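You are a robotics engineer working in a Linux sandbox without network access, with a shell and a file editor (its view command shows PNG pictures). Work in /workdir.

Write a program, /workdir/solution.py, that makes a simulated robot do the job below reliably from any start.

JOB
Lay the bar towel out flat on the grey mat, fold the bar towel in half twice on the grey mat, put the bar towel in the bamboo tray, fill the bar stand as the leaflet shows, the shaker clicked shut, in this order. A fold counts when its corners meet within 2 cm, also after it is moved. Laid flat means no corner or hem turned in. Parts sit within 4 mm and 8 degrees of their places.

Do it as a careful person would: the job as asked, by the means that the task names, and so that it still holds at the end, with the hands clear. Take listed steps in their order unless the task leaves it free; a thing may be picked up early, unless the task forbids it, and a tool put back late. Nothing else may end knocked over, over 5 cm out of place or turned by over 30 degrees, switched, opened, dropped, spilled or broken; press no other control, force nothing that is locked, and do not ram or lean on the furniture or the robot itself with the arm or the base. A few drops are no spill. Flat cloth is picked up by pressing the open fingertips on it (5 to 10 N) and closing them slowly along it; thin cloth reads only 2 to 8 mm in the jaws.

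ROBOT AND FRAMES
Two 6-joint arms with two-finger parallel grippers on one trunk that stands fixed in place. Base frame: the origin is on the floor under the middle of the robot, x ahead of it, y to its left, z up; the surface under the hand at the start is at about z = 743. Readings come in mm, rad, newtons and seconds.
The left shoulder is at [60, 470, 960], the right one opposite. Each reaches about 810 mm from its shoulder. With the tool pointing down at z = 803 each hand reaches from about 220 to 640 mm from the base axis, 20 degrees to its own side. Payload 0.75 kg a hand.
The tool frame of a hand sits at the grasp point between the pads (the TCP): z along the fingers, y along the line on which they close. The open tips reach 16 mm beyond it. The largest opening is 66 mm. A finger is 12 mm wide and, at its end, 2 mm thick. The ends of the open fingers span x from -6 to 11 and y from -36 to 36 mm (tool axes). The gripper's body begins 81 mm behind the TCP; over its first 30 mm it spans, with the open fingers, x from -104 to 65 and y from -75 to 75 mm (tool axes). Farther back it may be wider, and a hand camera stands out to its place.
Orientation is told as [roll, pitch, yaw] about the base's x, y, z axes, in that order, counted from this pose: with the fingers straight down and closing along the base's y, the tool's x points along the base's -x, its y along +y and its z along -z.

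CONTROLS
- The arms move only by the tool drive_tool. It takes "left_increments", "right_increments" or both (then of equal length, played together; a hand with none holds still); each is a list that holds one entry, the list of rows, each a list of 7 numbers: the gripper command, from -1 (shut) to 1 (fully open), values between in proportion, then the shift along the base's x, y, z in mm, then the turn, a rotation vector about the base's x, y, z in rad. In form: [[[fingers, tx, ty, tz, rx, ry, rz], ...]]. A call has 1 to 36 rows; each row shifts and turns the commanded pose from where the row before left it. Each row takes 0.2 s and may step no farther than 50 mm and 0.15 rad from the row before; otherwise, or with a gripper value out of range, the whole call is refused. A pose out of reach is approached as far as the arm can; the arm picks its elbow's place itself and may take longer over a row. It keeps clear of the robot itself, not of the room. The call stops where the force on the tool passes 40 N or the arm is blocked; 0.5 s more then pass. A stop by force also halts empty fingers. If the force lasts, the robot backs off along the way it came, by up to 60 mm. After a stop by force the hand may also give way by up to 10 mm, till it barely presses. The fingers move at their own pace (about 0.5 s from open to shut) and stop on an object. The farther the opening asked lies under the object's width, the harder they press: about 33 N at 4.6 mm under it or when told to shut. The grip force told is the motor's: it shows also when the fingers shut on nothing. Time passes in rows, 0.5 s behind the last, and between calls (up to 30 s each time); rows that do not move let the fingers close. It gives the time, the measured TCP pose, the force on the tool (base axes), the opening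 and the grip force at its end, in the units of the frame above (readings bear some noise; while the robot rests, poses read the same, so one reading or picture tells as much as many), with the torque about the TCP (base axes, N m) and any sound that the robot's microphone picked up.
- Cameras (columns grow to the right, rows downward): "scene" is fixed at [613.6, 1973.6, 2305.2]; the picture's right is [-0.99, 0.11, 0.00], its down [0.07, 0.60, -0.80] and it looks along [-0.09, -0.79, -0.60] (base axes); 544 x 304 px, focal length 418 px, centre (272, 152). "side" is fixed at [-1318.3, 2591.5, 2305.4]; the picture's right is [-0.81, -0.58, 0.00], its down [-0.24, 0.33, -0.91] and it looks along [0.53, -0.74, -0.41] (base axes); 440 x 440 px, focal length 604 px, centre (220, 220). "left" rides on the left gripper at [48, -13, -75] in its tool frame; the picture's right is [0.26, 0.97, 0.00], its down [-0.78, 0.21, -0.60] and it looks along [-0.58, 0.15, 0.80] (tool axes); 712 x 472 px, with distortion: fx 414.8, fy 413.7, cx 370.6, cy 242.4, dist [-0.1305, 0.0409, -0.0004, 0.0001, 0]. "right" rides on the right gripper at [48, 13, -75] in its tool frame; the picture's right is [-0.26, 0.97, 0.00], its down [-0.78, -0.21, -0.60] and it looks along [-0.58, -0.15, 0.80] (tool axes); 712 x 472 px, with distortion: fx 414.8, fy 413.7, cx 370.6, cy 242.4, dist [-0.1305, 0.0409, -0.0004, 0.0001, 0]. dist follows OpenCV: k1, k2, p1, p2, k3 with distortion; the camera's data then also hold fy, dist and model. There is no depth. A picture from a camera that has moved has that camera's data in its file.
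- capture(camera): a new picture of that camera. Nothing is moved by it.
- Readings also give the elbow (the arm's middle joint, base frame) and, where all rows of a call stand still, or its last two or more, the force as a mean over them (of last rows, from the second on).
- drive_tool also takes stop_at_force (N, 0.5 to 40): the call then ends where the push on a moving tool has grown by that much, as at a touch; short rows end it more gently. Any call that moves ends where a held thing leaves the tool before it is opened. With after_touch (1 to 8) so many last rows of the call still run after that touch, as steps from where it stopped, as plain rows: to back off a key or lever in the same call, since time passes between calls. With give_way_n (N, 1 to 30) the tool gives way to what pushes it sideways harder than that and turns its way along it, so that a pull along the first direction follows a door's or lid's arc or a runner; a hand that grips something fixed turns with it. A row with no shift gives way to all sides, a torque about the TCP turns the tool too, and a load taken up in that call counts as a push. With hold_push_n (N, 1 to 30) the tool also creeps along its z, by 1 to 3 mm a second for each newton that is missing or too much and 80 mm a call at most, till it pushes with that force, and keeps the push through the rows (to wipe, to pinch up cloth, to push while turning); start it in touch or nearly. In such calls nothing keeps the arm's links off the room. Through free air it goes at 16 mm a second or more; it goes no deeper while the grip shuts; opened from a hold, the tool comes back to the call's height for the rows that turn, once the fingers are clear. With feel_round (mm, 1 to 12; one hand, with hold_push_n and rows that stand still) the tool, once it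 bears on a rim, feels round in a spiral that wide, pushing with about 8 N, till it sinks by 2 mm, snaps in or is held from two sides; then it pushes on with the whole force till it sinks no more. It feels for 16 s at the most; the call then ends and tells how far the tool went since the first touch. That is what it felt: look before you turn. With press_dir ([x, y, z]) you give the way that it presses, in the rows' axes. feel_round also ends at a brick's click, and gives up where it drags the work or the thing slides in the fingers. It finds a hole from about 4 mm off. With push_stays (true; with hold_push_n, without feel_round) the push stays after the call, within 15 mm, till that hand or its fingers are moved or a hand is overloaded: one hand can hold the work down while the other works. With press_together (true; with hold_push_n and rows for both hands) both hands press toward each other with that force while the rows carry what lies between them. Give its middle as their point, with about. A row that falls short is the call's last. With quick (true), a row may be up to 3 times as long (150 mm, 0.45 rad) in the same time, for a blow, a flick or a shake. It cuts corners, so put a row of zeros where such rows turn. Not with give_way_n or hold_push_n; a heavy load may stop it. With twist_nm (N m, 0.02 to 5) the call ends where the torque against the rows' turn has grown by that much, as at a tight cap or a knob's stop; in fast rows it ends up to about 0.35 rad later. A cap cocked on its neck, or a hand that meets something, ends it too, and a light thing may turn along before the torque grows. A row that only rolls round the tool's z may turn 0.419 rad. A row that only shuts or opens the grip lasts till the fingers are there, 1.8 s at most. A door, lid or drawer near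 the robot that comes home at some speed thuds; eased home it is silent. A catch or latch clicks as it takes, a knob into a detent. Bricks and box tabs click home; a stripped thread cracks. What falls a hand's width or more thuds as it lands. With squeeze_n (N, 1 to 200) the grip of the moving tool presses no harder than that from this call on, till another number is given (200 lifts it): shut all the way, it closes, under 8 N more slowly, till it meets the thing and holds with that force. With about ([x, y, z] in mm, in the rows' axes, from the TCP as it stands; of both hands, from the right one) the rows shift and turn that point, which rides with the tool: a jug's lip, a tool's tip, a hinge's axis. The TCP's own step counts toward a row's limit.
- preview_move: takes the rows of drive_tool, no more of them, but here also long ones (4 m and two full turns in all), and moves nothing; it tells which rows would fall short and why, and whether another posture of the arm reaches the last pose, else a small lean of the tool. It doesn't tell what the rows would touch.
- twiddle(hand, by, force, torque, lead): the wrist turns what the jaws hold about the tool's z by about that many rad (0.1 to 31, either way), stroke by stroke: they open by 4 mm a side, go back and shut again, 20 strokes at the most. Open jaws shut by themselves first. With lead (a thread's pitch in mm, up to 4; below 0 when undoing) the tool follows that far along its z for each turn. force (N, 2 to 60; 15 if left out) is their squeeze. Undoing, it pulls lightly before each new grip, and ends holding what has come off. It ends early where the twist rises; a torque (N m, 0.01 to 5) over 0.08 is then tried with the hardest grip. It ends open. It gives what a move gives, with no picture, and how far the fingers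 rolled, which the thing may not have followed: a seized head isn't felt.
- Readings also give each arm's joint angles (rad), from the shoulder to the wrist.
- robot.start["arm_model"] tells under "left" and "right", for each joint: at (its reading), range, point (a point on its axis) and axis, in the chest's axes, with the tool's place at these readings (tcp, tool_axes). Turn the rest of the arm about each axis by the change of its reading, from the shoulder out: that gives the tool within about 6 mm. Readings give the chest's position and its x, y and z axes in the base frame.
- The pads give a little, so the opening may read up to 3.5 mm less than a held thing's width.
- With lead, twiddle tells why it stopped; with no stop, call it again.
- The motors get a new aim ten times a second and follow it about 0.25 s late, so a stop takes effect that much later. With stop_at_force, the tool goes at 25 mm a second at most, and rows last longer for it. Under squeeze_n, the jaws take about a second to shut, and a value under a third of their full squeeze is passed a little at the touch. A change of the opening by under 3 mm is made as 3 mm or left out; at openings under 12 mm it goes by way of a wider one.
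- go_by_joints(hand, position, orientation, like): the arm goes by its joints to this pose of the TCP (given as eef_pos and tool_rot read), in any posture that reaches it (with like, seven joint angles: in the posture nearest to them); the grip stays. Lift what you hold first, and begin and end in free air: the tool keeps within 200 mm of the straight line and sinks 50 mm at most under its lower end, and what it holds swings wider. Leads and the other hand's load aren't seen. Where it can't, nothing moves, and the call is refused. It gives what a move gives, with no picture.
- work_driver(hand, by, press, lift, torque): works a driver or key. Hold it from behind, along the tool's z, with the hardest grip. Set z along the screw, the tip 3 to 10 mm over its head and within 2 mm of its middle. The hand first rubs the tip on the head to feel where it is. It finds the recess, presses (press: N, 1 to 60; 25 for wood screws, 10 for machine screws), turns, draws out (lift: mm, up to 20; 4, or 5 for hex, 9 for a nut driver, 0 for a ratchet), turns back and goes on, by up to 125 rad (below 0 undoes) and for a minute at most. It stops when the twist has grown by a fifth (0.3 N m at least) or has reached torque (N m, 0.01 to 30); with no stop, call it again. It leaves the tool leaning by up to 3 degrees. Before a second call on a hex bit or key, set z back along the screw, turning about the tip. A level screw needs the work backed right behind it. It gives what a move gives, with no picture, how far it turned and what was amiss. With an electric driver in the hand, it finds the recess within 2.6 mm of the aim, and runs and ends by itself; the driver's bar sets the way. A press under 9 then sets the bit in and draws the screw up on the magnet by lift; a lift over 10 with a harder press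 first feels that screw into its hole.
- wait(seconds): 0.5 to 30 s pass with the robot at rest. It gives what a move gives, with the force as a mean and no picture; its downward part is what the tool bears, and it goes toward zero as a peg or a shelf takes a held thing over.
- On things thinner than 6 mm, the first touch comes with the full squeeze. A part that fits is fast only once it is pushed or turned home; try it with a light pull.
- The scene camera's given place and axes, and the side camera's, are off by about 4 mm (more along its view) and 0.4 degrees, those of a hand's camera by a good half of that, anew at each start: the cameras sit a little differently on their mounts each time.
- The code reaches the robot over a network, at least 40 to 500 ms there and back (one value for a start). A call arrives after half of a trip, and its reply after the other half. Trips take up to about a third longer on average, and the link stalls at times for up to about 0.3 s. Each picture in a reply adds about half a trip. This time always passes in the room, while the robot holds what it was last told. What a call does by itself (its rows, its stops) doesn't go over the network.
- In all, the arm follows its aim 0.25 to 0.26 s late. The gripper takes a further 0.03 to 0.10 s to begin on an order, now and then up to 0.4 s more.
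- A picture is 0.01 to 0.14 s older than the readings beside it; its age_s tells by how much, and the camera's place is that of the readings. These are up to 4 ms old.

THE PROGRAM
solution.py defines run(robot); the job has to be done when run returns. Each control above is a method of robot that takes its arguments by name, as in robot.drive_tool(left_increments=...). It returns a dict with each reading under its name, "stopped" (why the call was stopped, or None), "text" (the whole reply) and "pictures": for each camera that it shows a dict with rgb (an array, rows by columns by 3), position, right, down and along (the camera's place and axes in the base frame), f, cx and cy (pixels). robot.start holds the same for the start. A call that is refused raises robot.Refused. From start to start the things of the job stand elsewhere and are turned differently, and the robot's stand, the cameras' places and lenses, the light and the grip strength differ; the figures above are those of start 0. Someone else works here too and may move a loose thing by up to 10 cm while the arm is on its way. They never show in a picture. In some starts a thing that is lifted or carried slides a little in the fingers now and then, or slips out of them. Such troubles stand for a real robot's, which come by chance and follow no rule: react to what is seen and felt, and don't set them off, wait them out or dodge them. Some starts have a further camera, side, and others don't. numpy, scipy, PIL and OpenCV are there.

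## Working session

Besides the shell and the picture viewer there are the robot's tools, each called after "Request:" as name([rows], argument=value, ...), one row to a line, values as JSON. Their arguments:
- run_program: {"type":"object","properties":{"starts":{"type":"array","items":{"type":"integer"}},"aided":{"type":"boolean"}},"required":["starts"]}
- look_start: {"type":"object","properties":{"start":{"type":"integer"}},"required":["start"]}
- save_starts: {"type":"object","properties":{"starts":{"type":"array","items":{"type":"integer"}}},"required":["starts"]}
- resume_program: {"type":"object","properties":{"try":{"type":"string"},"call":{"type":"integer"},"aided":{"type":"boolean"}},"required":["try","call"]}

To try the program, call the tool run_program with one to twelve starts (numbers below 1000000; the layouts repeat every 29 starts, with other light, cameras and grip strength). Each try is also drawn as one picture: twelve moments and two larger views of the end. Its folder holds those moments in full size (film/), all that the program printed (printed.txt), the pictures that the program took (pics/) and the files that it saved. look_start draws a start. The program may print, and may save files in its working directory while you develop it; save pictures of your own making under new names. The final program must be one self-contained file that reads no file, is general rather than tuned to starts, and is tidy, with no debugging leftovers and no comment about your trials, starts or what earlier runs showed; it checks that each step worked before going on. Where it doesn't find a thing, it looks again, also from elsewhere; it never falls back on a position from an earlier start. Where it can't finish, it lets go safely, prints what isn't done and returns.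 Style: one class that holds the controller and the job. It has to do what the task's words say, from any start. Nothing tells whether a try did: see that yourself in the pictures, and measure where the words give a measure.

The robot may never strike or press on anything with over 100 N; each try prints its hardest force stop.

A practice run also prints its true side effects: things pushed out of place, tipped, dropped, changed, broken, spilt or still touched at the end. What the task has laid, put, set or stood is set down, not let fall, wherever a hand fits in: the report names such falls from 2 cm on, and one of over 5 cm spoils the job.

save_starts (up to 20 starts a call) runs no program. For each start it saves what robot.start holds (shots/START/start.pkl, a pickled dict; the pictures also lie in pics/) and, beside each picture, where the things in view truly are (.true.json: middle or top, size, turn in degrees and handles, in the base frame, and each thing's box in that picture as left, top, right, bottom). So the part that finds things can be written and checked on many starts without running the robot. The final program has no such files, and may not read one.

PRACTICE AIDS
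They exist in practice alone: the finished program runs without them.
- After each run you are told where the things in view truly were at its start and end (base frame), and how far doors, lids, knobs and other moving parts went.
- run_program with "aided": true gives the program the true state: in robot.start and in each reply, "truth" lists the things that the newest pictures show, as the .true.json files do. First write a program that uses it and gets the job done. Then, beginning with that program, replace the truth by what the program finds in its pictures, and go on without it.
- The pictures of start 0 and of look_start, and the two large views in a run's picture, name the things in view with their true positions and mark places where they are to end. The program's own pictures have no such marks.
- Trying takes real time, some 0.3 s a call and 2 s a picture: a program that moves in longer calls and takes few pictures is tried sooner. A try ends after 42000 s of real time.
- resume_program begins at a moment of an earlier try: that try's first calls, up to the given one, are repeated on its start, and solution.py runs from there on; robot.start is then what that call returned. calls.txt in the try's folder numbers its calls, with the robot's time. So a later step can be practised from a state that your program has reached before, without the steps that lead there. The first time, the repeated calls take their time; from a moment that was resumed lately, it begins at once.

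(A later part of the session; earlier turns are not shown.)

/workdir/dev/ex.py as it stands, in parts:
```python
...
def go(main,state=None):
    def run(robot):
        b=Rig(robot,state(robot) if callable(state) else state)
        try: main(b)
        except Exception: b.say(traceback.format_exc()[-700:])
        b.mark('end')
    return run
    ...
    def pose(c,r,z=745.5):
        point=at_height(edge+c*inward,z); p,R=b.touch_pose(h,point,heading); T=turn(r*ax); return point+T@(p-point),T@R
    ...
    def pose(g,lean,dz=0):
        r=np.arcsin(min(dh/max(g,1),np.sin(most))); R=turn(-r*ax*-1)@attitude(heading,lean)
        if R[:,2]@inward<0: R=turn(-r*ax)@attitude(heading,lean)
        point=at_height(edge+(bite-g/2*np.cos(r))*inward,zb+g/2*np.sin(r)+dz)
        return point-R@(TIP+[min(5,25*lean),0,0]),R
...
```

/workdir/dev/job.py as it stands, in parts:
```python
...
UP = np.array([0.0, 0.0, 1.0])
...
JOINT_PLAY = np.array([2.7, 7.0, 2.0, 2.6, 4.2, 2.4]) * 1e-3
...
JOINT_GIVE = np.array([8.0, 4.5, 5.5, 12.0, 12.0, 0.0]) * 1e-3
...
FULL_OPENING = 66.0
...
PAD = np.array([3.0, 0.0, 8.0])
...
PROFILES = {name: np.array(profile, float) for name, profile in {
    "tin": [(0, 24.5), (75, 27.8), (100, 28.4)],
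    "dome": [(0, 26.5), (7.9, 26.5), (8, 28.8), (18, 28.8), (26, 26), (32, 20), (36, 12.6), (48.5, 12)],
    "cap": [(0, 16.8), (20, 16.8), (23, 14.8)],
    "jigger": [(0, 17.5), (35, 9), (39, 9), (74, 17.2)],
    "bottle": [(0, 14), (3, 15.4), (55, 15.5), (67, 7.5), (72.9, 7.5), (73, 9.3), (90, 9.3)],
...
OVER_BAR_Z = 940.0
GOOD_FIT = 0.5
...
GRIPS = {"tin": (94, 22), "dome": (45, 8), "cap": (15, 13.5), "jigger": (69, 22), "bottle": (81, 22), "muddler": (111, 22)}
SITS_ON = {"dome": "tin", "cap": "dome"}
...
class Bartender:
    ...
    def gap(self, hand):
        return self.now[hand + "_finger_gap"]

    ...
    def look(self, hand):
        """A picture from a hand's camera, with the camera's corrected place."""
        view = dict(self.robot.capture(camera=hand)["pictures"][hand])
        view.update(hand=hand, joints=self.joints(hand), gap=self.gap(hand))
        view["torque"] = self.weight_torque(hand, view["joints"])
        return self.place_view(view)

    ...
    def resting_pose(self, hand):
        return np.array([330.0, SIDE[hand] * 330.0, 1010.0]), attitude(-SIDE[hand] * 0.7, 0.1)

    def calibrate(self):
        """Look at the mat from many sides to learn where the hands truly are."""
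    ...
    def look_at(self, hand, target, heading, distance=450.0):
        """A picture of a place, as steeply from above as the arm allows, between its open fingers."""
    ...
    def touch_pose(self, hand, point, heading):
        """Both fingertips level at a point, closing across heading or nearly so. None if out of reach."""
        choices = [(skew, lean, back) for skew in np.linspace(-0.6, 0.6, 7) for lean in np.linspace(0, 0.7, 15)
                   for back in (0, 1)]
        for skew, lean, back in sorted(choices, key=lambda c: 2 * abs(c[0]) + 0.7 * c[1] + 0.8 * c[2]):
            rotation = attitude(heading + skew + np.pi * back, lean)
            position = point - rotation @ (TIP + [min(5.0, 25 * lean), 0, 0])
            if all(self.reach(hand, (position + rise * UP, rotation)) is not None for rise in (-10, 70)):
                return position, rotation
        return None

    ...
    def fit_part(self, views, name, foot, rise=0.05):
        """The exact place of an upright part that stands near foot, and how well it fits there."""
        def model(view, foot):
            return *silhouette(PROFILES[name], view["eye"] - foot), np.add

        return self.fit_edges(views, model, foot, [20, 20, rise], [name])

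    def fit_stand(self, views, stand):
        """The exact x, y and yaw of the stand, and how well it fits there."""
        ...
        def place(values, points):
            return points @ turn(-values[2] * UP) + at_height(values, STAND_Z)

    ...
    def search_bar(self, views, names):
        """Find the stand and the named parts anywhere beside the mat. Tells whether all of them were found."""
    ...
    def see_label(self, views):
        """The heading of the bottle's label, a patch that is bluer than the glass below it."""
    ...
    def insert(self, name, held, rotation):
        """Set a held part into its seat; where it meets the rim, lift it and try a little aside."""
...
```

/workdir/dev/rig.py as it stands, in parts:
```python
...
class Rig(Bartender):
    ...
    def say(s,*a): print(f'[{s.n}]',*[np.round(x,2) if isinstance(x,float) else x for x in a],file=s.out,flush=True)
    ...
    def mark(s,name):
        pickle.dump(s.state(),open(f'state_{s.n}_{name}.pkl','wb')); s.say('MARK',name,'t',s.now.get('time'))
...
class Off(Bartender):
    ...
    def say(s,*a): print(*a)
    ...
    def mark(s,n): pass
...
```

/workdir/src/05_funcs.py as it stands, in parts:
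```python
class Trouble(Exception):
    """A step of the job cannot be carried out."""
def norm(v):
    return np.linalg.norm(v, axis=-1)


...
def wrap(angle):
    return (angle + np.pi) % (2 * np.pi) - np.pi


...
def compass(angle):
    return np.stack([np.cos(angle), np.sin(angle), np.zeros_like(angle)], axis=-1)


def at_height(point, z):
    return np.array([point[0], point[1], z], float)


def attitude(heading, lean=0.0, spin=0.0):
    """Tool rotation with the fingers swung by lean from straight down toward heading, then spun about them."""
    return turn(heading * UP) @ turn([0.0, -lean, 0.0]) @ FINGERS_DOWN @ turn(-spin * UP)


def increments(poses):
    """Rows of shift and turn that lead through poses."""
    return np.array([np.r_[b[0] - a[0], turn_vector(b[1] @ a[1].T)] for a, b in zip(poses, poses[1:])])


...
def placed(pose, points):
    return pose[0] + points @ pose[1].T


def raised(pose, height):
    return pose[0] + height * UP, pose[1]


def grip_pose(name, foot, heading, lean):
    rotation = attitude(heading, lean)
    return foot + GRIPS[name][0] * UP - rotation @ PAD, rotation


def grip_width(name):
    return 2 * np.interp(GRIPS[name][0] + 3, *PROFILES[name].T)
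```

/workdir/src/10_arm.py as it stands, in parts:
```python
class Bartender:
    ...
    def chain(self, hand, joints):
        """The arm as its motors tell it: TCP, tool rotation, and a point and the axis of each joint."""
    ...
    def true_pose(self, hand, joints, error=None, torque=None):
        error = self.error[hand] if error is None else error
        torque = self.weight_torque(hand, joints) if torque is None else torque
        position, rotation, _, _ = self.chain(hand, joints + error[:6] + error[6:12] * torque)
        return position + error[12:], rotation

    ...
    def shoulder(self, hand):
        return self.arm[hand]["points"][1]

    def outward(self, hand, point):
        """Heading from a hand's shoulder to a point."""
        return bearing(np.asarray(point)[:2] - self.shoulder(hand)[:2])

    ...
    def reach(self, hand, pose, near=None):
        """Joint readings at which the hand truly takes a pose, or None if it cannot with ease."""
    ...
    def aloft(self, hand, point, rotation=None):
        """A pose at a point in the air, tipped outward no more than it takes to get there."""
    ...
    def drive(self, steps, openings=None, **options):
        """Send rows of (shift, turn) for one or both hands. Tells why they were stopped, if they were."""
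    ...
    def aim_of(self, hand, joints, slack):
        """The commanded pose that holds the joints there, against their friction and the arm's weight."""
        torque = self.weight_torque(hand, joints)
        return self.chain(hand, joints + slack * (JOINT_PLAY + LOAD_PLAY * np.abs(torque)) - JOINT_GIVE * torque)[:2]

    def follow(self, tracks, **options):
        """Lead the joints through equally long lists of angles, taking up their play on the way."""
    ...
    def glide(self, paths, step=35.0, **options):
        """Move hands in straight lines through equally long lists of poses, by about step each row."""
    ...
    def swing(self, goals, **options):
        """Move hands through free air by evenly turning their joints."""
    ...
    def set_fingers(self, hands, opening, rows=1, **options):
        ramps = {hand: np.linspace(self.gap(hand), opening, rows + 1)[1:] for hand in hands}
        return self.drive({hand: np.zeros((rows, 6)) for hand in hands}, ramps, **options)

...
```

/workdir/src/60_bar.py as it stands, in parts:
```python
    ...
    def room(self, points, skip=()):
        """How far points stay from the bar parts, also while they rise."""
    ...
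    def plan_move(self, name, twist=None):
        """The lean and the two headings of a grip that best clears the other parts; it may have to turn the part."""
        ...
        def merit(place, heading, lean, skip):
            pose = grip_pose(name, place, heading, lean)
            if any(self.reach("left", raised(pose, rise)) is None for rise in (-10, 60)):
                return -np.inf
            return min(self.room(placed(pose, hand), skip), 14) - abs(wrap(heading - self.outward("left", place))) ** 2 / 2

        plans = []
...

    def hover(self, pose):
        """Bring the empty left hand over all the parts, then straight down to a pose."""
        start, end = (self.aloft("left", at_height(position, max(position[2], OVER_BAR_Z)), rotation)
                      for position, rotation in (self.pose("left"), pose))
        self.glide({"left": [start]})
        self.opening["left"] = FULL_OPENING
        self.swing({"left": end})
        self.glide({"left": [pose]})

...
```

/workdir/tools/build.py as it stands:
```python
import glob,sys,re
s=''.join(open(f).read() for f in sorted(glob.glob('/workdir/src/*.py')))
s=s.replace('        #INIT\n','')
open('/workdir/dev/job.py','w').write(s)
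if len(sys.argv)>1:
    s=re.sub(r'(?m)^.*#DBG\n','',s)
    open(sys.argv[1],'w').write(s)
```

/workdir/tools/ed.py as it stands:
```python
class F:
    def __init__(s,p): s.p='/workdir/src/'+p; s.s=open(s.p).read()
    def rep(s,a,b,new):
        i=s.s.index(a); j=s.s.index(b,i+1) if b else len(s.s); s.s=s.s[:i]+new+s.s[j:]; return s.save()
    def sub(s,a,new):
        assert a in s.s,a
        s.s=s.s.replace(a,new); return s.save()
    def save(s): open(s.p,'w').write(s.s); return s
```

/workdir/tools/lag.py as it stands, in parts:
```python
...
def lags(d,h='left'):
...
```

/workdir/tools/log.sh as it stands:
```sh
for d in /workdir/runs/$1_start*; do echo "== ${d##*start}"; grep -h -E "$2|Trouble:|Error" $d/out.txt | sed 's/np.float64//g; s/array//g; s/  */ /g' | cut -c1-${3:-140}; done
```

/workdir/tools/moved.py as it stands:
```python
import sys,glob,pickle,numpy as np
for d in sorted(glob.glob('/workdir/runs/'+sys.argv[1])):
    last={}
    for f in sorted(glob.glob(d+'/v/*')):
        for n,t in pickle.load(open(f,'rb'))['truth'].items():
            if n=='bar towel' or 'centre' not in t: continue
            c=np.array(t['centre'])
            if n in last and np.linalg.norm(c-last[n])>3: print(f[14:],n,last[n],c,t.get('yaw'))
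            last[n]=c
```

```bash
cd /workdir && python3 tools/moved.py '034_start8' | grep dome; grep -E "last look|grip" runs/034_start8/out.txt | head -4;  sed -n '/^\[229\] plan/,/^\[306\]/p' runs/034_start9/out.txt | grep -v lower | cut -c1-110; grep -E "^24[0-9] " runs/034_start9/moves.txt | cut -c1-250 | head -5; grep -h "stand" runs/034_start19/out.txt;  sed -n '/^\[244\]/,/^\[265\]/p' runs/034_start19/out.txt | cut -c1-100
```

```text
034_start8/v/0119_left.pkl gold strainer dome [325. 478. 764.] [403. 466. 764.] 13.0
[70] last look tin [ 1.5 -0.7  0. ] 0.86 [ 0.1 -0.9  0. ]
[79] grip 57.3 56.66
[103] last look dome [2.4 1.  0. ] 0.78 [0.5 0.6 0.3]
[109] grip 13.8 24.05
[229] plan bottle 25.17 [ 11.5 260.6 330. ]
[233] stand [-1. -1.  0.] 1.0
[237] last look bottle [-0.2 -0.5  0. ] 0.96 [-0.1 -1.4  0. ]
[238]    ease [ 1.8 -0.2] 28.38
[239]    ease [0.2 0.5] 12.43
[240]    ease [-0.7  2.2] -2.66
[241]    ease [-0.5  0.7] -4.07
[242]    ease [ 0.5 -0.2] -3.91
[243] grip 18.2 18.6
[243] MARK heldbottle t 367.7
[245]    ease [-0.5 -0.5] 36.68
[246]    ease [-1.8 -0.8] 12.46
[247]    ease [-2.2  0.2] -2.88
[248]    ease [-0.5 -0.1] -6.25
[249] over [341.2 -48.1  28.7] 0
[251]    ease [-0.7  0.1] 14.56
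[252]    ease [-0.5  0. ] 10.86
[253]    ease [-0.3  0. ] 7.86
[254]    ease [ 0.5 -0. ] 4.67
[255]    ease [ 1.  -0.3] 1.08
[256]    ease [ 1.5 -0.4] -2.72
[257]    ease [-3.5  1.2] -8.91
[258]    ease [-1.7  0.2] -8.78
[259]    ease [ 2.3 -1.2] -8.61
[260]    ease [-2.4  0.5] -9.2
[262]    ease [ 2.5 -0.7] -8.41
[263]    ease [-1.8  0.6] -12.09
[264]    ease [ 1.5 -0.1] -12.63
[265]    ease [0.2 0.4] -12.76
[265] height 0 -8.41
[268] left at [341.7 -48.    8. ] 0 -75.0
[268] plan muddler 24.8 [ 22.9 350.  340. ]
[272] stand [0. 0. 0.] 0.0
[276] last look muddler [-0.4  1.  -0. ] 0.96 [ 1.   0.1 -0.5]
[277]    ease [-1.2 -0.3] 27.3
[278]    ease [-1.4 -0.4] 13.0
[279]    ease [-0.7  0. ] -0.35
[280]    ease [-0.7  0.1] -0.56
[281]    ease [-0.9  1.2] -1.32
[282]    ease [-0.7  0.8] -1.77
[283]    ease [-1.2 -0.1] -2.17
[285] grip 20.8 21.91
[285] MARK heldmuddler t 419.2
[287]    ease [ 6.3 -1.2] 34.58
[288]    ease [ 3.1 -1. ] 33.99
[289]    ease [-1.5 -0.7] 9.77
[290]    ease [-2.  -0.6] -1.52
[291]    ease [-1.6  0.7] -4.52
[292]    ease [-1.9  1. ] -7.23
[293]    ease [-1.9  1.1] -6.13
[294]    ease [0.8 1. ] -5.57
[296] over [ 0.5 -0.5 -1.1] 1
[298] height 0 21.61
[299]    ease [1.3 2.3] 29.06
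[300]    ease [-1.1  0.2] 11.55
[301]    ease [ 0.5 -1.5] 0.21
[302]    ease [-3.2 -1.1] -1.05
[303]    ease [1.  0.9] -0.17
[304]    ease [ 0.7 -1. ] -0.05
[305]    ease [0.1 0.5] -0.19
[306] over [-0.3 -0.1 -1.7] 2
240 drive_tool {} t 363.7 real 1 ('l', 2, [296.0, 332.7, 827.2], [1.2, 0.2, 2.1], 34.9)  
241 drive_tool {} t 364.7 real 1 ('l', 1, [296.2, 331.2, 825.8], [0.6, 0.2, 3.2], 34.9)  
242 drive_tool {} t 365.7 real 1 ('l', 1, [297.1, 330.3, 825.9], [0.7, 0.2, 1.9], 34.9)  
243 drive_tool {} t 367.7 real 2 ('l', 5, [296.4, 328.8, 825.3], [1.4, -0.1, 1.0], 18.2)  
244 drive_tool {} t 369.9 real 2 ('l', 21, [331.4, 329.0, 884.2], [-0.2, 0.7, 0.3], 8.6) stopped in row 4 (left hand): the held thing left the tool; the commanded pose is now the measured one 
[66] stand [0.7 1.4 0. ] 0.99
[175] stand [ 6.  -2.5  0. ] 1.0
[230] stand [ 0.5 -0.4  0. ] 1.0
[310] stand [-2.  -0.5  0. ] 0.96
```

```bash
cd /workdir && python3 - <<'E'
import sys; sys.path[:0]=['/workdir/dev','/workdir/tools']
from lag import *
D=[]
for s in (2,9,5):
    b,o=lags(f'runs/033_start{s}')
    q=np.array([np.array(x[4]['left_joint angles'])[JOINTS] for x in o]); c=np.array([x[2] for x in o]); D.append((np.diff(q,axis=0)*1e3,np.diff(c,axis=0)*1e3,np.diff([x[4]['left_eef_pos'] for x in o],axis=0)))
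for name,a,z,j in (('elbow z',8,31,2),('waist y',43,53,0),('froll',53,63,3),('wpitch',63,73,4),('elbow',63,73,2),('wpitch',135,145,4),('wpitch',207,217,4)):
    print(name,'cmd',D[0][1][a:z,j].round().astype(int))
    for d in D: print('      ',d[0][a:z,j].round().astype(int))
E
head -12 runs/033_start2/calls.txt
```

```text
elbow z cmd [-11 -11 -12 -12 -13 -13 -13 -14 -14 -31 -33  17  16  16  15  14  14  13  13  13  12  23  22]
       [-14 -19 -11 -12 -17 -13 -12 -10 -14 -33 -27   0   9  14  16  12  18  10  16   8  20  22  21]
       [-12  -6 -12 -12  -9 -19 -12  -6 -19 -28 -29   0   1  32   5   5  23  24   4  14  14  24  25]
       [ -2 -16  -8 -20 -12  -9 -10 -16 -12 -26 -37   0   5  25  10   9  23  12  14  12  18  15  25]
waist y cmd [-6 -6 -6 -6 -6  6  6  6  6  6]
       [ 0 -5 -7 -5 -6  0  6  7  5  3]
       [-2 -5 -5 -4 -7 -1  5  5  5  6]
       [-2 -5 -5 -7 -5  0  5  5  5  6]
froll cmd [-12 -12 -12 -12 -12  12  12  12  12  12]
       [ -7 -15  -9 -11 -12   4  10   9  17   9]
       [-12 -11 -12 -12 -11   7   9  16  10   9]
       [ -9  -8 -13 -10 -14   2  14  14  12   7]
wpitch cmd [ 23  23  23  24  24 -24 -24 -23 -23 -23]
       [ 14  19  35  19  20  -2 -23 -33 -11 -31]
       [  8  28  12  25  24 -14 -17 -33  -5 -27]
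       [ 18  17  30  12  37 -14 -25 -28 -13 -30]
elbow cmd [-24 -25 -25 -26 -28  28  26  25  25  24]
       [ -5 -18 -38 -21 -19   0  14  38   9  35]
       [ -6 -28 -13 -24 -26   5  21  38   2  31]
       [-18 -17 -33 -13 -41  12  22  34  14  31]
wpitch cmd [ 12  12  12  12  12 -12 -12 -12 -12 -12]
       [  5   6  15  11  12   0 -12  -9 -16 -12]
       [  7   9   9  17   7  -5  -3 -13 -14 -12]
       [  0  10  14  12  11   0 -13 -10  -9 -14]
wpitch cmd [ 20  21  21  22  22 -22 -22 -21 -21 -20]
       [ -2  19  16  30  24 -10 -30  -7 -31 -16]
       [  0  25  21  22  23  -5 -23 -26 -23 -21]
       [  9  17  33  13  28  -4 -28 -24 -16 -30]
1 2.5 s drive_tool
2 5.4 s drive_tool
3 6.6 s drive_tool
4 7.8 s drive_tool
5 8.9 s drive_tool
6 9.9 s drive_tool
7 10.9 s drive_tool
8 11.9 s drive_tool
9 13.0 s drive_tool
10 14.0 s drive_tool
11 15.0 s drive_tool
12 16.1 s drive_tool
```

```bash
cd /workdir && cp solution.py dev/bar1.py; cat > solution.py <<'E'
import sys; sys.path.insert(0,'/workdir/dev')
from ex import *
L='left'
def main(b):
    b.swing({'right':b.resting_pose('right')})
    b.swing({L:b.aloft(L,np.array([590,400,940]),attitude(0,0))})
    J=lambda: np.array(b.now['left_joint angles'])[JOINTS]*1e3
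    def test(name,rows,n=9):
        Q=[J()]
        for sg in (1,-1):
            for i in range(n): b.drive({L:sg*rows}); Q.append(J())
        d=np.diff(Q,axis=0).round().astype(int)
        b.say(name)
        for j in (1,2,4): b.say(j,d[:,j])
    z=np.array([0,0,3,0,0,0.]); w=np.array([200,0,0,0,-1,0.])
    test('z one',np.outer([1],z)); test('z zeros',np.outer([1,0,0,0],z)); test('z quarter',np.outer([.25]*4,z)); test('z tiny',np.outer([.25],z),14)
    test('w one',np.outer([.01],w)); test('w tiny',np.outer([.002],w),14); test('w tiny zeros',np.outer([.002,0,0,0],w),14)
run=go(main)
E
```

```text
(no output)
```

Request:
run_program(starts=[9], aided=true)

```text
start 9: the program ran to its end; ended at 202 s after 158 calls; force stops 0; side effects: none; picture: runs/035_start9/film.png
truly, at the start (base frame, mm): bar towel middle [655.0, -443.0, 762.0], its own corners [[687.0, -516.0, 741.0], [755.0, -463.0, 749.0], [722.0, -380.0, 741.0], [576.0, -517.0, 741.0]], 20% lying open; grey mat top [456.0, -30.0, 743.0], turned -90.0 degrees; towel tray top [390.0, -433.0, 746.0], turned -93.0 degrees; bamboo bar stand middle [623.0, 327.0, 755.0], turned -71.0 degrees; gold shaker tin middle [477.0, 483.0, 790.0], turned 171.0 degrees; gold jigger middle [407.0, 300.0, 777.0], turned -139.0 degrees; small bitters bottle middle [298.0, 330.0, 785.0], turned -141.0 degrees; wooden muddler middle [306.0, 410.0, 802.0], turned -61.0 degrees; gold strainer dome middle [427.0, 388.0, 764.0], turned 90.0 degrees; gold shaker cap middle [484.0, 257.0, 751.0], turned 93.0 degrees; bamboo tray middle [390.0, -433.0, 751.0], turned -93.0 degrees
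truly, at the end (base frame, mm): bar towel middle [655.0, -443.0, 762.0], its own corners [[687.0, -516.0, 741.0], [755.0, -463.0, 749.0], [722.0, -380.0, 741.0], [576.0, -517.0, 741.0]], 20% lying open; grey mat top [456.0, -30.0, 743.0], turned -90.0 degrees; towel tray top [390.0, -433.0, 746.0], turned -93.0 degrees; bamboo bar stand middle [623.0, 327.0, 755.0], turned -71.0 degrees; gold shaker tin middle [477.0, 483.0, 790.0], turned 171.0 degrees; gold jigger middle [407.0, 300.0, 777.0], turned -139.0 degrees; small bitters bottle middle [298.0, 330.0, 785.0], turned -141.0 degrees; wooden muddler middle [306.0, 410.0, 802.0], turned -61.0 degrees; gold strainer dome middle [427.0, 388.0, 764.0], turned 90.0 degrees; gold shaker cap middle [484.0, 257.0, 751.0], turned 93.0 degrees; leaflet middle [830.0, 338.0, 873.0], turned -90.0 degrees; bamboo tray middle [390.0, -433.0, 751.0], turned -93.0 degrees
```

```bash
cd /workdir && cat runs/035_start9/out.txt | sed 's/  */ /g'
```

```text
[20] z one
[20] 1 [ 0 1 2 0 0 2 0 0 2 -2 0 0 -2 0 0 -2 0 0]
[20] 2 [ 0 -21 -5 -7 -14 -16 -7 -7 -14 0 5 7 13 10 19 7 6 8]
[20] 4 [ -2 18 8 9 12 14 7 9 14 -2 -10 -9 -9 -10 -18 -7 -10 -7]
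[38] z zeros
[38] 1 [ 0 2 0 0 0 2 0 0 2 -2 0 0 -2 0 0 0 -2 0]
[38] 2 [ -1 0 -13 -12 -3 -13 -10 -5 -16 0 10 4 10 16 11 7 15 0]
[38] 4 [ 3 9 9 12 7 11 12 7 12 -4 -13 -7 -9 -12 -11 -7 -14 -7]
[56] z quarter
[56] 1 [ 0 2 2 0 0 0 2 0 1 -1 0 -2 0 0 0 0 -2 0]
[56] 2 [ -1 -7 -13 0 -12 -9 -17 -14 -16 2 10 21 7 4 2 12 19 7]
[56] 4 [ 2 16 10 4 12 9 15 12 11 -2 -12 -17 -7 -4 -10 -9 -16 -9]
[84] z tiny
[84] 1 [ 0 0 0 0 0 2 0 0 0 0 0 0 0 0 0 0 0 0 -2 0 0 0 0 0 0 0 0 0]
[84] 2 [ 0 4 -2 0 0 -2 -3 1 0 -5 -3 0 0 -9 2 5 0 0 2 1 0 0 0 6 0 5 0 0]
[84] 4 [ 0 0 0 4 0 3 2 2 2 3 2 2 0 7 0 -6 0 0 -3 -4 0 -1 -2 -5 0 -6 0 -1]
[102] w one
[102] 1 [0 0 0 0 0 2 0 0 0 0 0 0 0 0 0 0 0 0]
[102] 2 [ 0 5 5 5 0 -1 1 -1 0 0 0 0 0 1 -1 0 0 0]
[102] 4 [ -6 -15 -16 -14 -3 -6 -19 -9 -14 2 16 9 10 7 12 11 17 7]
[130] w tiny
[130] 1 [ 0 0 0 5 -2 0 0 0 0 0 0 0 0 0 0 0 0 0 0 0 0 0 0 0 0 0 0 0]
[130] 2 [ 0 0 -4 -10 2 0 0 -2 2 0 0 -2 2 0 0 1 0 0 11 -2 2 -4 4 0 5 0 -4 0]
[130] 4 [ 0 0 2 5 -7 0 0 0 -7 -2 0 0 0 0 -5 0 0 0 -5 4 0 10 -4 0 -3 0 16 1]
[158] w tiny zeros
[158] 1 [0 0 0 0 0 0 0 0 0 0 0 0 0 0 0 0 0 0 0 0 0 0 0 0 0 0 0 0]
[158] 2 [-5 0 0 0 0 -5 0 7 0 0 0 0 0 0 0 0 0 0 0 0 -2 0 2 0 2 0 -2 0]
[158] 4 [ 2 -7 0 0 0 0 -2 -12 -1 0 0 0 -7 0 0 1 4 0 0 0 12 0 -2 0 -2 2 9 0]
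[158] MARK end t 202.0
```

```bash
cd /workdir
python3 - <<'E'
import sys; sys.path.insert(0,'tools')
from ed import F
f=F('60_bar.py')
f.sub('''            return min(self.room(placed(pose, hand), skip), 14) - abs(wrap(heading - self.outward("left", place))) ** 2 / 2
''','''            stretch = norm(placed(pose, -200 * UP) - self.shoulder("left"))
            return (min(self.room(placed(pose, hand), skip), 14) - max(stretch - 560, 0) / 10
                    - wrap(heading - self.outward("left", place)) ** 2 / 2)
''')
f.sub('for rise in (-10, 60)','for rise in (-10, 70)')
f.rep('    def hover(',None,'''    def look_over(self, place, heading, lean):
        """Raise the empty left hand over all the parts, and take a picture from over a place."""
        position, rotation = self.pose("left")
        if position[2] < OVER_BAR_Z - 10:
            self.glide({"left": [self.aloft("left", at_height(position, OVER_BAR_Z), rotation)]}, 15)
        self.opening["left"] = FULL_OPENING
        self.swing({"left": self.aloft("left", at_height(place, OVER_BAR_Z), attitude(heading, lean))})
        return self.look("left")

    def look_down_at(self, target, heading, lean):
        return self.look_over(target - (OVER_BAR_Z - target[2]) * np.tan(lean) * compass(heading), heading, lean)

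    def check_part(self, name, heading, lean):
        """Find a part's exact place, with the hand held as it will work there."""
        view = self.look_down_at(self.parts[name] + PROFILES[name][-1, 0] / 2 * UP, heading, lean)
        foot, quality = self.fit_part([view], name, self.parts[name])
        self.say('check', name, foot - self.parts[name], quality, self.off(name, foot), self.tr(name).get('tilt'))  #DBG
        if quality < GOOD_FIT:
            raise Trouble(f"the {name} is not where it should be")
        self.parts[name] = foot

    def check_seat(self, name, heading, lean):
        if name in SITS_ON:
            return self.check_part(SITS_ON[name], heading, lean)
        stand, quality = self.fit_stand([self.look_down_at(self.seat(name), heading, lean)], self.stand)
        self.say('stand', (stand - self.stand) * [1, 1, 100], quality)  #DBG
        if quality < GOOD_FIT:
            raise Trouble("the stand is not where it was")
        self.stand = stand

    def label_turn(self):
        """Look at the bottle from all round. Tells how far to turn it for its label to face the stand's front."""
        headings = self.outward("left", self.parts["bottle"]) + np.array([-2.3, -0.9, 0.9, 2.3])
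        views = [self.look_over(self.parts["bottle"] - 150 * compass(heading), heading, 0.25) for heading in headings]
        self.say('label', np.degrees(wrap(self.see_label(views) - self.mat_yaw - np.radians(self.tr('bottle')['yaw'] - 90))))  #DBG
        return wrap(self.stand[2] - np.pi / 2 - self.see_label(views))

    def levers(self, point):
        """How a point of the left tool moves with each joint."""
        position, rotation, points, axes = self.chain("left", self.joints("left"))
        return np.cross(axes, position + rotation @ point - points)

    def lower(self, point, target, gate, least):
        """Lower a point of the left tool toward a target till something bears it, or it is at the least height.

        Waist and wrist, which have little play, keep it over the target, with most care at the height of the gate.
        Tells the height that is left.
        """
        miss, pressure = target - placed(self.pose("left"), point), 0.0
        while pressure < 3.5 and -miss[2] > least + 1:
            drop = np.clip((-miss[2] - gate) / 3, 3.5, 10)
            if 0 < -miss[2] - gate < 7 and norm(miss[:2]) > 0.9:
                drop = 1.5
            joints = self.reach("left", raised(self.pose("left"), -drop), self.joints("left"))
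            if joints is None:
                raise Trouble("the left hand is at the end of its reach")
            joints += np.linalg.pinv(self.levers(point)[:, :2].T * [1, 0, 0, 0, 1, 0]) @ (0.7 * miss[:2])
            if self.follow({"left": [joints]}):
                raise Trouble("the left hand was stopped on its way down")
            miss, before = target - placed(self.pose("left"), point), miss
            pressure = max(0.0, pressure + 0.6 * drop - (miss - before)[2])
            self.say('   lower', -miss, pressure, self.force('left'))  #DBG
        return -miss[2]

    def check_grip(self, name):
        if abs(self.gap("left") - grip_width(name)) > 5:
            raise Trouble(f"the {name} is not in the hand")

    def take_part(self, name, heading, lean):
        """Grip a part after a last look at it. Tells where its foot is in the tool frame."""
        self.check_part(name, heading, lean)
        foot, height = self.parts[name], GRIPS[name][0]
        position, rotation = grip_pose(name, foot, heading, lean)
        self.opening["left"] = grip_width(name) + 16
        self.glide({"left": [self.aloft("left", at_height(position, OVER_BAR_Z), rotation), (position + 35 * UP, rotation)]}, 20)
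        if self.lower(PAD, foot + height * UP, 0, 0) > 6:
            raise Trouble(f"the fingers did not get down to the {name}")
        self.set_fingers(["left"], grip_width(name) - 10, 5)
        self.say('grip', self.gap('left'), grip_width(name))  #DBG
        self.check_grip(name)
        position, rotation = self.pose("left")
        held = (foot - position) @ rotation
        return held - [0, (held + height * rotation[2])[1], 0]

    def carry_part(self, name, poses):
        """Lift a part gently, and lead it through poses."""
        for path, step in ((poses[:1], 10), (poses[1:], 25)):
            stopped = self.glide({"left": path}, step)
            self.check_grip(name)
            if stopped:
                raise Trouble(f"the hand was stopped while it carried the {name}")

    def press(self, point, force):
        """Press straight down with a point of the left tool, and let up again."""
        joints, bend = self.joints("left"), -force * self.levers(point)[:, 2] / 1000 * JOINT_GIVE
        slack = np.clip(self.slack["left"] + bend / JOINT_PLAY, -1, 1) - self.slack["left"]
        self.drive({"left": increments([self.aim_of("left", joints + part * bend, self.slack["left"] + part * slack)
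                                        for part in (0, 0.25, 0.5, 0.75, 1, 1, 1, 1, 0.5, 0)])})
        self.say('press', force, placed(self.pose('left'), point) - placed(self.true_pose('left', joints), point), self.now['left_contact_force'], self.clicks, self.now['stopped'])  #DBG

    def click_home(self, held):
        """Press ever harder till a click is heard. Tells whether it was."""
        for force in (7, 14, 20, 25, 30):
            if not self.clicks:
                self.press(held, force)
        return self.clicks > 0

    def insert(self, name, held, rotation):
        """Set a held part into its seat; where it meets the rim, lift it and try a little aside."""
        seat, depth = self.seat(name), GRIPS[name][1]
        self.clicks = 0
        for n in range(12):
            aim = seat + 1.3 * np.sqrt(n) * compass(2.4 * n)
            self.glide({"left": [(aim + (depth + 22) * UP - rotation @ held, rotation)]}, 15)
            self.look('left'); self.say('over', self.off(name, placed(self.pose("left"), held)), self.tr(name).get('tilt'))  #DBG
            height = self.lower(held, aim, depth, -12)
            self.say('height', n, height, self.clicks)  #DBG
            self.check_grip(name)
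            if height < -5:
                return False
            if height < min(depth - 2, 9) and (name not in SITS_ON or self.click_home(held)):
                return True
        return False

    def move_part(self, name):
        """Bring a part to its seat, and see that it is there. If it does not go in, it is put back."""
        lean, first, last = self.plan_move(name, self.label_turn() if name == "bottle" else None)
        self.check_seat(name, last, lean)
        held = self.take_part(name, first, lean)
        self.mark('held' + name)  #DBG
        route = self.route(name, lean, first, last)
        self.carry_part(name, route)
        seated = self.insert(name, held, attitude(last, lean))
        if not seated:
            self.carry_part(name, route[::-1])
            self.lower(held, self.parts[name], 0, -8)
        self.set_fingers(["left"], grip_width(name) + 16, 4)
        if not seated:
            raise Trouble(f"the {name} does not go into its place")
        self.parts[name] = self.seat(name)
        self.check_part(name, last, lean)
''')
E
python3 tools/build.py; cat > solution.py <<'E'
import sys; sys.path.insert(0,'/workdir/dev')
from ex import *
L='left'
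def main(b):
    b.calibrate(); b.mark('cal'); b.swing({'right':b.resting_pose('right')})
    def survey(names):
        vs=[b.look_at(L,np.array([x,y,770.]),h,440) for x,y,h in ((380,330,0.9),(380,400,-0.6),(540,350,0),(450,300,-1.3))]
        return b.search_bar(vs,names)
    todo=list(GRIPS); survey(todo); b.mark('seen'); bad=0
    while todo and bad<3:
        try: b.move_part(todo[0]); todo.pop(0)
        except Trouble as e:
            b.say('Trouble:',e,b.now['stopped'],b.pose(L)[0]); bad+=1; b.set_fingers([L],b.gap(L)+20,3); b.look_over(b.pose(L)[0],0,0)
            if not survey(todo): break
    b.say('DONE',todo,(b.tr('bottle')['yaw']-b.tr('stand')['yaw']+180)%360-180)
run=go(main)
E
```

```text
(no output)
```

Request:
run_program(starts=[9,8,19,1], aided=true)

```text
start 9: the program ran to its end; ended at 617 s after 424 calls; force stops 0; side effects: none; picture: runs/036_start9/film.png
truly, at the start (base frame, mm): bar towel middle [655.0, -443.0, 762.0], its own corners [[687.0, -516.0, 741.0], [755.0, -463.0, 749.0], [722.0, -380.0, 741.0], [576.0, -517.0, 741.0]], 20% lying open; grey mat top [456.0, -30.0, 743.0], turned -90.0 degrees; towel tray top [390.0, -433.0, 746.0], turned -93.0 degrees; bamboo bar stand middle [623.0, 327.0, 755.0], turned -71.0 degrees; gold shaker tin middle [477.0, 483.0, 790.0], turned 171.0 degrees; gold jigger middle [407.0, 300.0, 777.0], turned -139.0 degrees; small bitters bottle middle [298.0, 330.0, 785.0], turned -141.0 degrees; wooden muddler middle [306.0, 410.0, 802.0], turned -61.0 degrees; gold strainer dome middle [427.0, 388.0, 764.0], turned 90.0 degrees; gold shaker cap middle [484.0, 257.0, 751.0], turned 93.0 degrees; bamboo tray middle [390.0, -433.0, 751.0], turned -93.0 degrees
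truly, at the end (base frame, mm): bar towel middle [655.0, -443.0, 762.0], its own corners [[687.0, -516.0, 741.0], [755.0, -463.0, 749.0], [722.0, -380.0, 741.0], [576.0, -517.0, 741.0]], 20% lying open; grey mat top [456.0, -30.0, 743.0], turned -90.0 degrees; towel tray top [390.0, -433.0, 746.0], turned -93.0 degrees; bamboo bar stand middle [623.0, 327.0, 755.0], turned -71.0 degrees; gold shaker tin middle [601.0, 398.0, 798.0], turned 159.0 degrees; gold jigger middle [622.0, 335.0, 785.0], turned -37.0 degrees; small bitters bottle middle [636.0, 285.0, 793.0], turned -70.0 degrees; wooden muddler middle [652.0, 244.0, 810.0], turned -71.0 degrees; gold strainer dome middle [601.0, 398.0, 865.0], turned 90.0 degrees; leaflet middle [830.0, 338.0, 873.0], turned -90.0 degrees; bamboo tray middle [390.0, -433.0, 751.0], turned -93.0 degrees

start 8: the program ran to its end; ended at 386 s after 261 calls; force stops 0; side effects: none; picture: runs/036_start8/film.png
truly, at the start (base frame, mm): bar towel middle [627.0, -422.0, 761.0], its own corners [[629.0, -484.0, 741.0], [732.0, -465.0, 750.0], [615.0, -340.0, 744.0], [592.0, -467.0, 741.0]], 18% lying open; grey mat top [456.0, -30.0, 743.0], turned -90.0 degrees; towel tray top [404.0, -452.0, 746.0], turned -91.0 degrees; bamboo bar stand middle [592.0, 238.0, 755.0], turned -8.0 degrees; gold shaker tin middle [385.0, 305.0, 790.0], turned -3.0 degrees; gold jigger middle [288.0, 280.0, 777.0], turned 5.0 degrees; small bitters bottle middle [445.0, 404.0, 785.0], turned -172.0 degrees; wooden muddler middle [355.0, 376.0, 802.0], turned -86.0 degrees; gold strainer dome middle [325.0, 478.0, 764.0], turned 13.0 degrees; gold shaker cap middle [478.0, 338.0, 751.0], turned 125.0 degrees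; bamboo tray middle [404.0, -452.0, 751.0], turned -91.0 degrees
truly, at the end (base frame, mm): bar towel middle [627.0, -422.0, 761.0], its own corners [[629.0, -484.0, 741.0], [732.0, -465.0, 750.0], [615.0, -340.0, 744.0], [592.0, -467.0, 741.0]], 18% lying open; grey mat top [456.0, -30.0, 743.0], turned -90.0 degrees; towel tray top [404.0, -452.0, 746.0], turned -91.0 degrees; bamboo bar stand middle [592.0, 238.0, 755.0], turned -8.0 degrees; gold shaker tin middle [519.0, 248.0, 798.0], turned -5.0 degrees; gold jigger middle [584.0, 238.0, 785.0], turned -12.0 degrees; small bitters bottle middle [636.0, 233.0, 793.0], turned -8.0 degrees; wooden muddler middle [355.0, 376.0, 802.0], turned -86.0 degrees; gold strainer dome middle [519.0, 248.0, 865.0], turned -21.0 degrees; gold shaker cap middle [519.0, 248.0, 887.0], turned 72.0 degrees; bamboo tray middle [404.0, -452.0, 751.0], turned -91.0 degrees

start 19: the program ran to its end; ended at 411 s after 353 calls; force stops 0; side effects: none; picture: runs/036_start19/film.png
truly, at the start (base frame, mm): bar towel middle [646.0, -349.0, 764.0], its own corners [[657.0, -407.0, 744.0], [748.0, -371.0, 746.0], [688.0, -294.0, 768.0], [567.0, -416.0, 741.0]], 17% lying open; grey mat top [456.0, -30.0, 743.0], turned -90.0 degrees; towel tray top [398.0, -415.0, 746.0], turned -88.0 degrees; bamboo bar stand middle [569.0, 314.0, 755.0], turned 117.0 degrees; gold shaker tin middle [406.0, 412.0, 790.0], turned 36.0 degrees; gold jigger middle [331.0, 254.0, 777.0], turned 169.0 degrees; small bitters bottle middle [531.0, 510.0, 785.0], turned -176.0 degrees; wooden muddler middle [314.0, 373.0, 802.0], turned -67.0 degrees; gold strainer dome middle [424.0, 258.0, 764.0], turned -106.0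 degrees; gold shaker cap middle [333.0, 317.0, 751.0], turned -151.0 degrees; bamboo tray middle [398.0, -415.0, 751.0], turned -88.0 degrees
truly, at the end (base frame, mm): bar towel middle [646.0, -349.0, 764.0], its own corners [[657.0, -407.0, 744.0], [748.0, -371.0, 746.0], [688.0, -294.0, 768.0], [567.0, -416.0, 741.0]], 17% lying open; grey mat top [456.0, -30.0, 743.0], turned -90.0 degrees; towel tray top [398.0, -415.0, 746.0], turned -88.0 degrees; bamboo bar stand middle [567.0, 313.0, 755.0], turned 118.0 degrees; gold shaker tin middle [602.0, 247.0, 798.0], turned 30.0 degrees; gold jigger middle [571.0, 306.0, 785.0], turned 154.0 degrees; small bitters bottle middle [547.0, 351.0, 793.0], turned 115.0 degrees; wooden muddler middle [527.0, 392.0, 810.0], turned -56.0 degrees; gold strainer dome middle [602.0, 247.0, 865.0], turned -92.0 degrees; gold shaker cap middle [602.0, 247.0, 887.0], turned 115.0 degrees; bamboo tray middle [398.0, -415.0, 751.0], turned -88.0 degrees; leaflet middle [775.0, 223.0, 873.0], turned -91.0 degrees

start 1: the program ran to its end; ended at 453 s after 329 calls; force stops 0; side effects: none; picture: runs/036_start1/film.png
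truly, at the start (base frame, mm): bar towel middle [650.0, -393.0, 761.0], its own corners [[687.0, -448.0, 741.0], [747.0, -376.0, 745.0], [728.0, -349.0, 749.0], [567.0, -476.0, 741.0]], 19% lying open; grey mat top [456.0, -30.0, 743.0], turned -90.0 degrees; towel tray top [389.0, -443.0, 746.0], turned -94.0 degrees; bamboo bar stand middle [540.0, 317.0, 755.0], turned -4.0 degrees; gold shaker tin middle [551.0, 453.0, 790.0], turned -63.0 degrees; gold jigger middle [271.0, 284.0, 777.0], turned -27.0 degrees; small bitters bottle middle [371.0, 284.0, 785.0], turned 106.0 degrees; wooden muddler middle [351.0, 413.0, 802.0], turned -104.0 degrees; gold strainer dome middle [380.0, 490.0, 764.0], turned -163.0 degrees; gold shaker cap middle [298.0, 353.0, 751.0], turned 153.0 degrees; bamboo tray middle [389.0, -443.0, 751.0], turned -94.0 degrees
truly, at the end (base frame, mm): bar towel middle [650.0, -393.0, 761.0], its own corners [[687.0, -448.0, 741.0], [747.0, -376.0, 745.0], [728.0, -349.0, 749.0], [567.0, -476.0, 741.0]], 19% lying open; grey mat top [456.0, -30.0, 743.0], turned -90.0 degrees; towel tray top [389.0, -443.0, 746.0], turned -94.0 degrees; bamboo bar stand middle [539.0, 318.0, 755.0], turned -4.0 degrees; gold shaker tin middle [465.0, 324.0, 798.0], turned -82.0 degrees; gold jigger middle [272.0, 284.0, 777.0], turned -40.0 degrees; small bitters bottle middle [371.0, 284.0, 785.0], turned 106.0 degrees; wooden muddler middle [351.0, 413.0, 802.0], turned -104.0 degrees; gold strainer dome middle [465.0, 324.0, 865.0], turned 156.0 degrees; gold shaker cap middle [465.0, 324.0, 887.0], turned -154.0 degrees; bamboo tray middle [389.0, -443.0, 751.0], turned -94.0 degrees
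```

```bash
cd /workdir && cat > tools/bsum.sh <<'E'
for d in /workdir/runs/$1_start*; do echo -n "== ${d##*start}: "; grep -h -E "plan|height|press|Trouble|Error|DONE|label" $d/out.txt | awk '/plan/{printf " | %s",$3} /height/{printf " %.0f",$4} /press/{printf " P%s",$3} /label/{printf " L%.0f",$3} /Trouble|Error|DONE/{printf " <%s>",substr($0,1,170)}'; echo; done
E
bash tools/bsum.sh 036; bash tools/log.sh 036 'check' | awk '{print $3,$(NF-5),$(NF-4)}' | head -0; grep -h check runs/036_start{9,1}/out.txt | sed 's/  */ /g'
```

```text
== 1:  | tin 1 | dome <[109] Trouble: the dome is not in the hand stopped in row 2 (left hand): the held thing left the tool; the commanded pose is now the measured one [379.5 490.4 790.6]> | dome -1 | cap -2 P7 P14 | jigger -7 <[245] Trouble: the jigger does not go into its place None [268.8 289.9 800.5]> | jigger -6 <[317] Trouble: the jigger does not go into its place None [267.5 287.5 801.5]> <[329] DONE ['jigger', 'bottle', 'muddler'] 110.0>
== 19:  | tin 1 | dome 1 | cap 1 P7 P14 | jigger 22 19 19 18 18 18 18 17 -4 L1 | bottle -1 | muddler -1 <[353] DONE [] -3.0>
== 8:  | tin 1 | dome 2 P7 | cap 14 1 P7 | jigger 6 L-1 | bottle 2 | muddler <[249] Trouble: the fingers did not get down to the muddler None [368.  371.6 887.7]> <[261] DONE ['muddler'] 0.0>
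== 9:  | tin 3 | dome 2 P7 P14 | cap 0 | jigger 21 22 22 21 20 20 20 19 20 19 19 19 <[303] Trouble: the jigger does not go into its place None [413.6 298.7 799. ]> | jigger -3 L-1 | bottle 2 | muddler 1 <[424] DONE [] 1.0>
[66] check tin [ 1.8 0.1 -0. ] 0.76 [ 2.3 -1. 0. ] 0
[94] check tin [ 1.2 -0.1 -0. ] 0.82 [ 0.4 -0.2 -0. ] 0
[96] check tin [ 0.1 -0.1 -0. ] 0.83 [ 0.5 -0.3 -0. ] 0
[98] check dome [ 2. 0.7 -0. ] 1.0 [1.5 0.2 0.3] 0
[125] check dome [0.5 0.2 0. ] 0.83 [-0. -0.1 -0.8] 0
[127] check dome [-0. 0.4 0. ] 0.8 [-0.1 0.3 -0.8] 0
[129] check cap [ 1.2 0.7 -0. ] 0.75 [0.9 0.2 0.5] 0
[158] check cap [ 0.6 -0.7 0. ] 0.85 [ 0.6 -0.4 -0.5] 0
[162] check jigger [ 0.4 0.6 -0. ] 1.0 [0.3 0.2 0. ] 0
[319] check jigger [ 0.7 0.3 -0. ] 0.97 [ 1. 0.1 -0. ] 0
[349] check jigger [ 2.1 1.2 -0. ] 0.77 [ 0.5 2.3 -0. ] 0
[361] check bottle [0.2 0.5 0. ] 0.84 [ 0.7 -0.3 0. ] 0
[391] check bottle [ 0.7 -1.1 -0. ] 0.84 [ 2.1 -0.7 -0. ] 0
[395] check muddler [-2.3 -0. -0. ] 0.95 [-0.4 -0.3 -0.5] 0
[424] check muddler [ 3.6 -0.5 -0. ] 0.76 [ 3.1 -1.7 -0.5] 0
[66] check tin [ 0.5 -1.6 -0. ] 0.62 [ 1.6 -1.9 -0. ] 0
[96] check tin [ 1.2 -0.8 -0. ] 0.67 [ 1. -0.6 -0. ] 0
[98] check tin [ 0.1 -0.1 -0. ] 0.67 [ 1.1 -0.7 -0. ] 0
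[100] check dome [ 0.3 -1.5 -0. ] 0.86 [ 1.2 -1.8 0.3] 0
[123] check tin [-0.4 0.3 -0. ] 0.6 [ 0.7 -0.4 -0. ] 0
[125] check dome [ 0.8 -1.9 -0. ] 0.92 [ 2. -2.2 0.2] 0
[151] check dome [ 0.6 0.3 -0. ] 0.9 [ 1.3 -0.1 -0.8] 0
[153] check dome [-0.1 -0.1 -0. ] 0.92 [ 1.1 -0.2 -0.8] 0
[155] check cap [-1.1 -0.2 -0. ] 0.64 [ 0.6 -0.3 0.5] 0
[185] check cap [-0. 0.3 0. ] 0.82 [ 1.1 0.1 -0.5] 0
[189] check jigger [-1.2 1.3 0. ] 0.92 [1.1 1. 0. ] 0
[261] check jigger [-0.9 1.2 0. ] 0.89 [0.7 0.8 0. ] 0awk: cmd. line:1: (FILENAME=- FNR=1) fatal: attempt to access field -3
```

```bash
cd /workdir && awk '/plan jigger/{p=1} p&&n++<42' runs/036_start1/out.txt | sed 's/  */ /g'; echo; awk '/plan jigger/{p=1} p' runs/036_start9/out.txt | grep -E "plan|stand|over|grip" | head -8; awk '/plan jigger/{p=1} p' runs/036_start19/out.txt | grep -E "plan|stand|over|grip" | head -13;  awk '/plan muddler/{p=1} p' runs/036_start8/out.txt | head -8
```

```text
[185] plan jigger 23.67 [ 5.7 320. 190. ]
[187] stand [ 1.2 -1.2 0.4] 0.92
[189] check jigger [-1.2 1.3 0. ] 0.92 [1.1 1. 0. ] 0
[191] lower [-0.3 0.2 25.6] 0.0 [ 0.9 -0.9 2.3]
[192] lower [ 0. 0.1 17.7] 0.0 [ 0.2 -1.1 2.3]
[193] lower [ 0. 0.3 11.4] 0.0 [-0.2 -0.4 3. ]
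[194] lower [0.4 0.1 8.2] 0.0 [ 0.9 -1.2 2.3]
[195] lower [ 0. -0.1 3.7] 0.0 [ 0.4 -0.1 2.6]
[196] lower [ 0.1 -0.3 0.1] 0.0 [ 1.2 -0.4 3.2]
[197] grip 32.0 33.46
[197] MARK heldjigger t 280.0
[201] over [ 1.3 -0.2 -3.4] 0
[202] lower [-2.7 -0.1 32.6] 0.0 [-3.4 0.5 -0.6]
[203] lower [ 0.4 0.1 29.5] 0.0 [-0.8 -0.1 1.7]
[204] lower [ 1.8 0.3 26.5] 0.0 [-0.3 0.1 0.9]
[205] lower [ 0.3 -0.6 23.9] 0.0 [1.5 0.5 1.5]
[206] lower [ 0.8 -0.6 23. ] 1.21 [ 0.4 -1. 1.4]
[207] lower [-0. 0.2 20.3] 0.0 [-0.4 -1.3 -0.2]
[208] lower [-0.6 0.3 17. ] 0.0 [-0.3 -0.7 2. ]
[209] lower [ 0.5 0.2 13.9] 0.0 [0.7 0.3 1.6]
[210] lower [ 0.2 0.4 10.7] 0.0 [ 1.3 -0.4 0.8]
[211] lower [ 0.4 -0.3 7.7] 0.0 [1.1 0.5 1.7]
[212] lower [ 0.6 -0.4 3.7] 0.0 [ 0.8 -0.3 1.7]
[213] lower [-0.4 -0. 0.1] 0.0 [0.6 0.5 1. ]
[214] lower [-0.8 0.4 -3.4] 0.0 [0.1 0.4 3.3]
[215] lower [-0.5 0.3 -6. ] 0.0 [-1.8 1.8 5.1]
[216] lower [ 2.8 -0.4 -6.3] 1.82 [-1.4 0.9 8.1]
[217] lower [ 2.9 -0.3 -6.6] 3.65 [-3.6 1.4 11.3]
[217] height 0 -6.56 0
[220] lower [ 1.5 -1.8 174.6] 0.0 [ 0.5 -0.2 1.4]
[221] lower [ 0.8 -0.3 165.7] 0.0 [ 0.2 -0.8 2.7]
[222] lower [ 0.2 0.3 155.6] 0.0 [0.1 0.4 2.7]
[223] lower [ -0.4 -0.1 145.8] 0.0 [ 0.8 -0.2 1.4]
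[224] lower [ -1. 0.7 135.3] 0.0 [0.5 0. 2.6]
[225] lower [ 1.1 0.2 125.6] 0.0 [1. 0.5 1.8]
[226] lower [ 0.1 0.4 115.4] 0.0 [-0.3 0.2 2.8]
[227] lower [ -1.1 -0.5 104.8] 0.0 [-0.1 -0.2 1.1]
[228] lower [ 0.4 -1. 94.5] 0.0 [-0.3 -0.2 1.6]
[229] lower [ 0.2 -0.8 84.8] 0.0 [0.1 0.4 2.6]
[230] lower [ 1.3 -0.2 74.7] 0.0 [-0.3 -1.7 1.7]
[231] lower [ 0.1 0.3 64.3] 0.0 [0.5 0.6 2.2]
[232] lower [-0.9 -0.9 53.1] 0.0 [-0.2 0. 1.1]

[158] plan jigger 21.51 [ 28.6 330.   60. ]
[160] stand [ 0.7  1.5 -0.5] 0.98
[171] grip 31.0 33.46
[175] over [-0.6 -2.5  0.9] 1
[186] over [-0.1 -4.9 -0.3] 4
[195] over [ 0.2 -5.  -0.5] 4
[203] over [ 0.5 -4.8 -0.8] 4
[213] over [-1.6 -5.6 -2.4] 4
[160] plan jigger 27.73 [  0. 320. 300.]
[162] stand [-0.2  0.3 -0.5] 0.97
[172] grip 31.3 33.46
[176] over [ 0.5 -1.8  1.6] 0
[185] over [-1.4 -2.  -0.4] 2
[195] over [-2.2 -1.9 -3.1] 1
[206] over [-1.8 -1.3 -3.2] 1
[216] over [ 0.3 -1.7 -3.7] 2
[225] over [ 1.2 -1.8 -4.2] 2
[235] over [ 0.2 -1.4 -3.7] 2
[246] over [ 1.  -1.3 -3.9] 4
[256] over [ 2.7  0.2 -5.2] 7
[282] plan bottle 27.81 [  0.  387.8 320. ]
[242] plan muddler 22.4 [ 40.1 340.  340. ]
[244] stand [ 1.2  2.5 -1.7] 0.77
[246] check muddler [ 3.9  0.4 -0. ] 0.91 [ 2.2 -0.7 -0.5] 0
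[248]    lower [ 1.3 -0.8 30. ] 0.04 [1.  0.6 1. ]
[249]    lower [ 1.3 -0.8 28.7] 4.67 [1.3 0.5 1.2]
[249] Trouble: the fingers did not get down to the muddler None [368.  371.6 887.7]
[261] bar [34.7 82.4]
[261] DONE ['muddler'] 0.0
```

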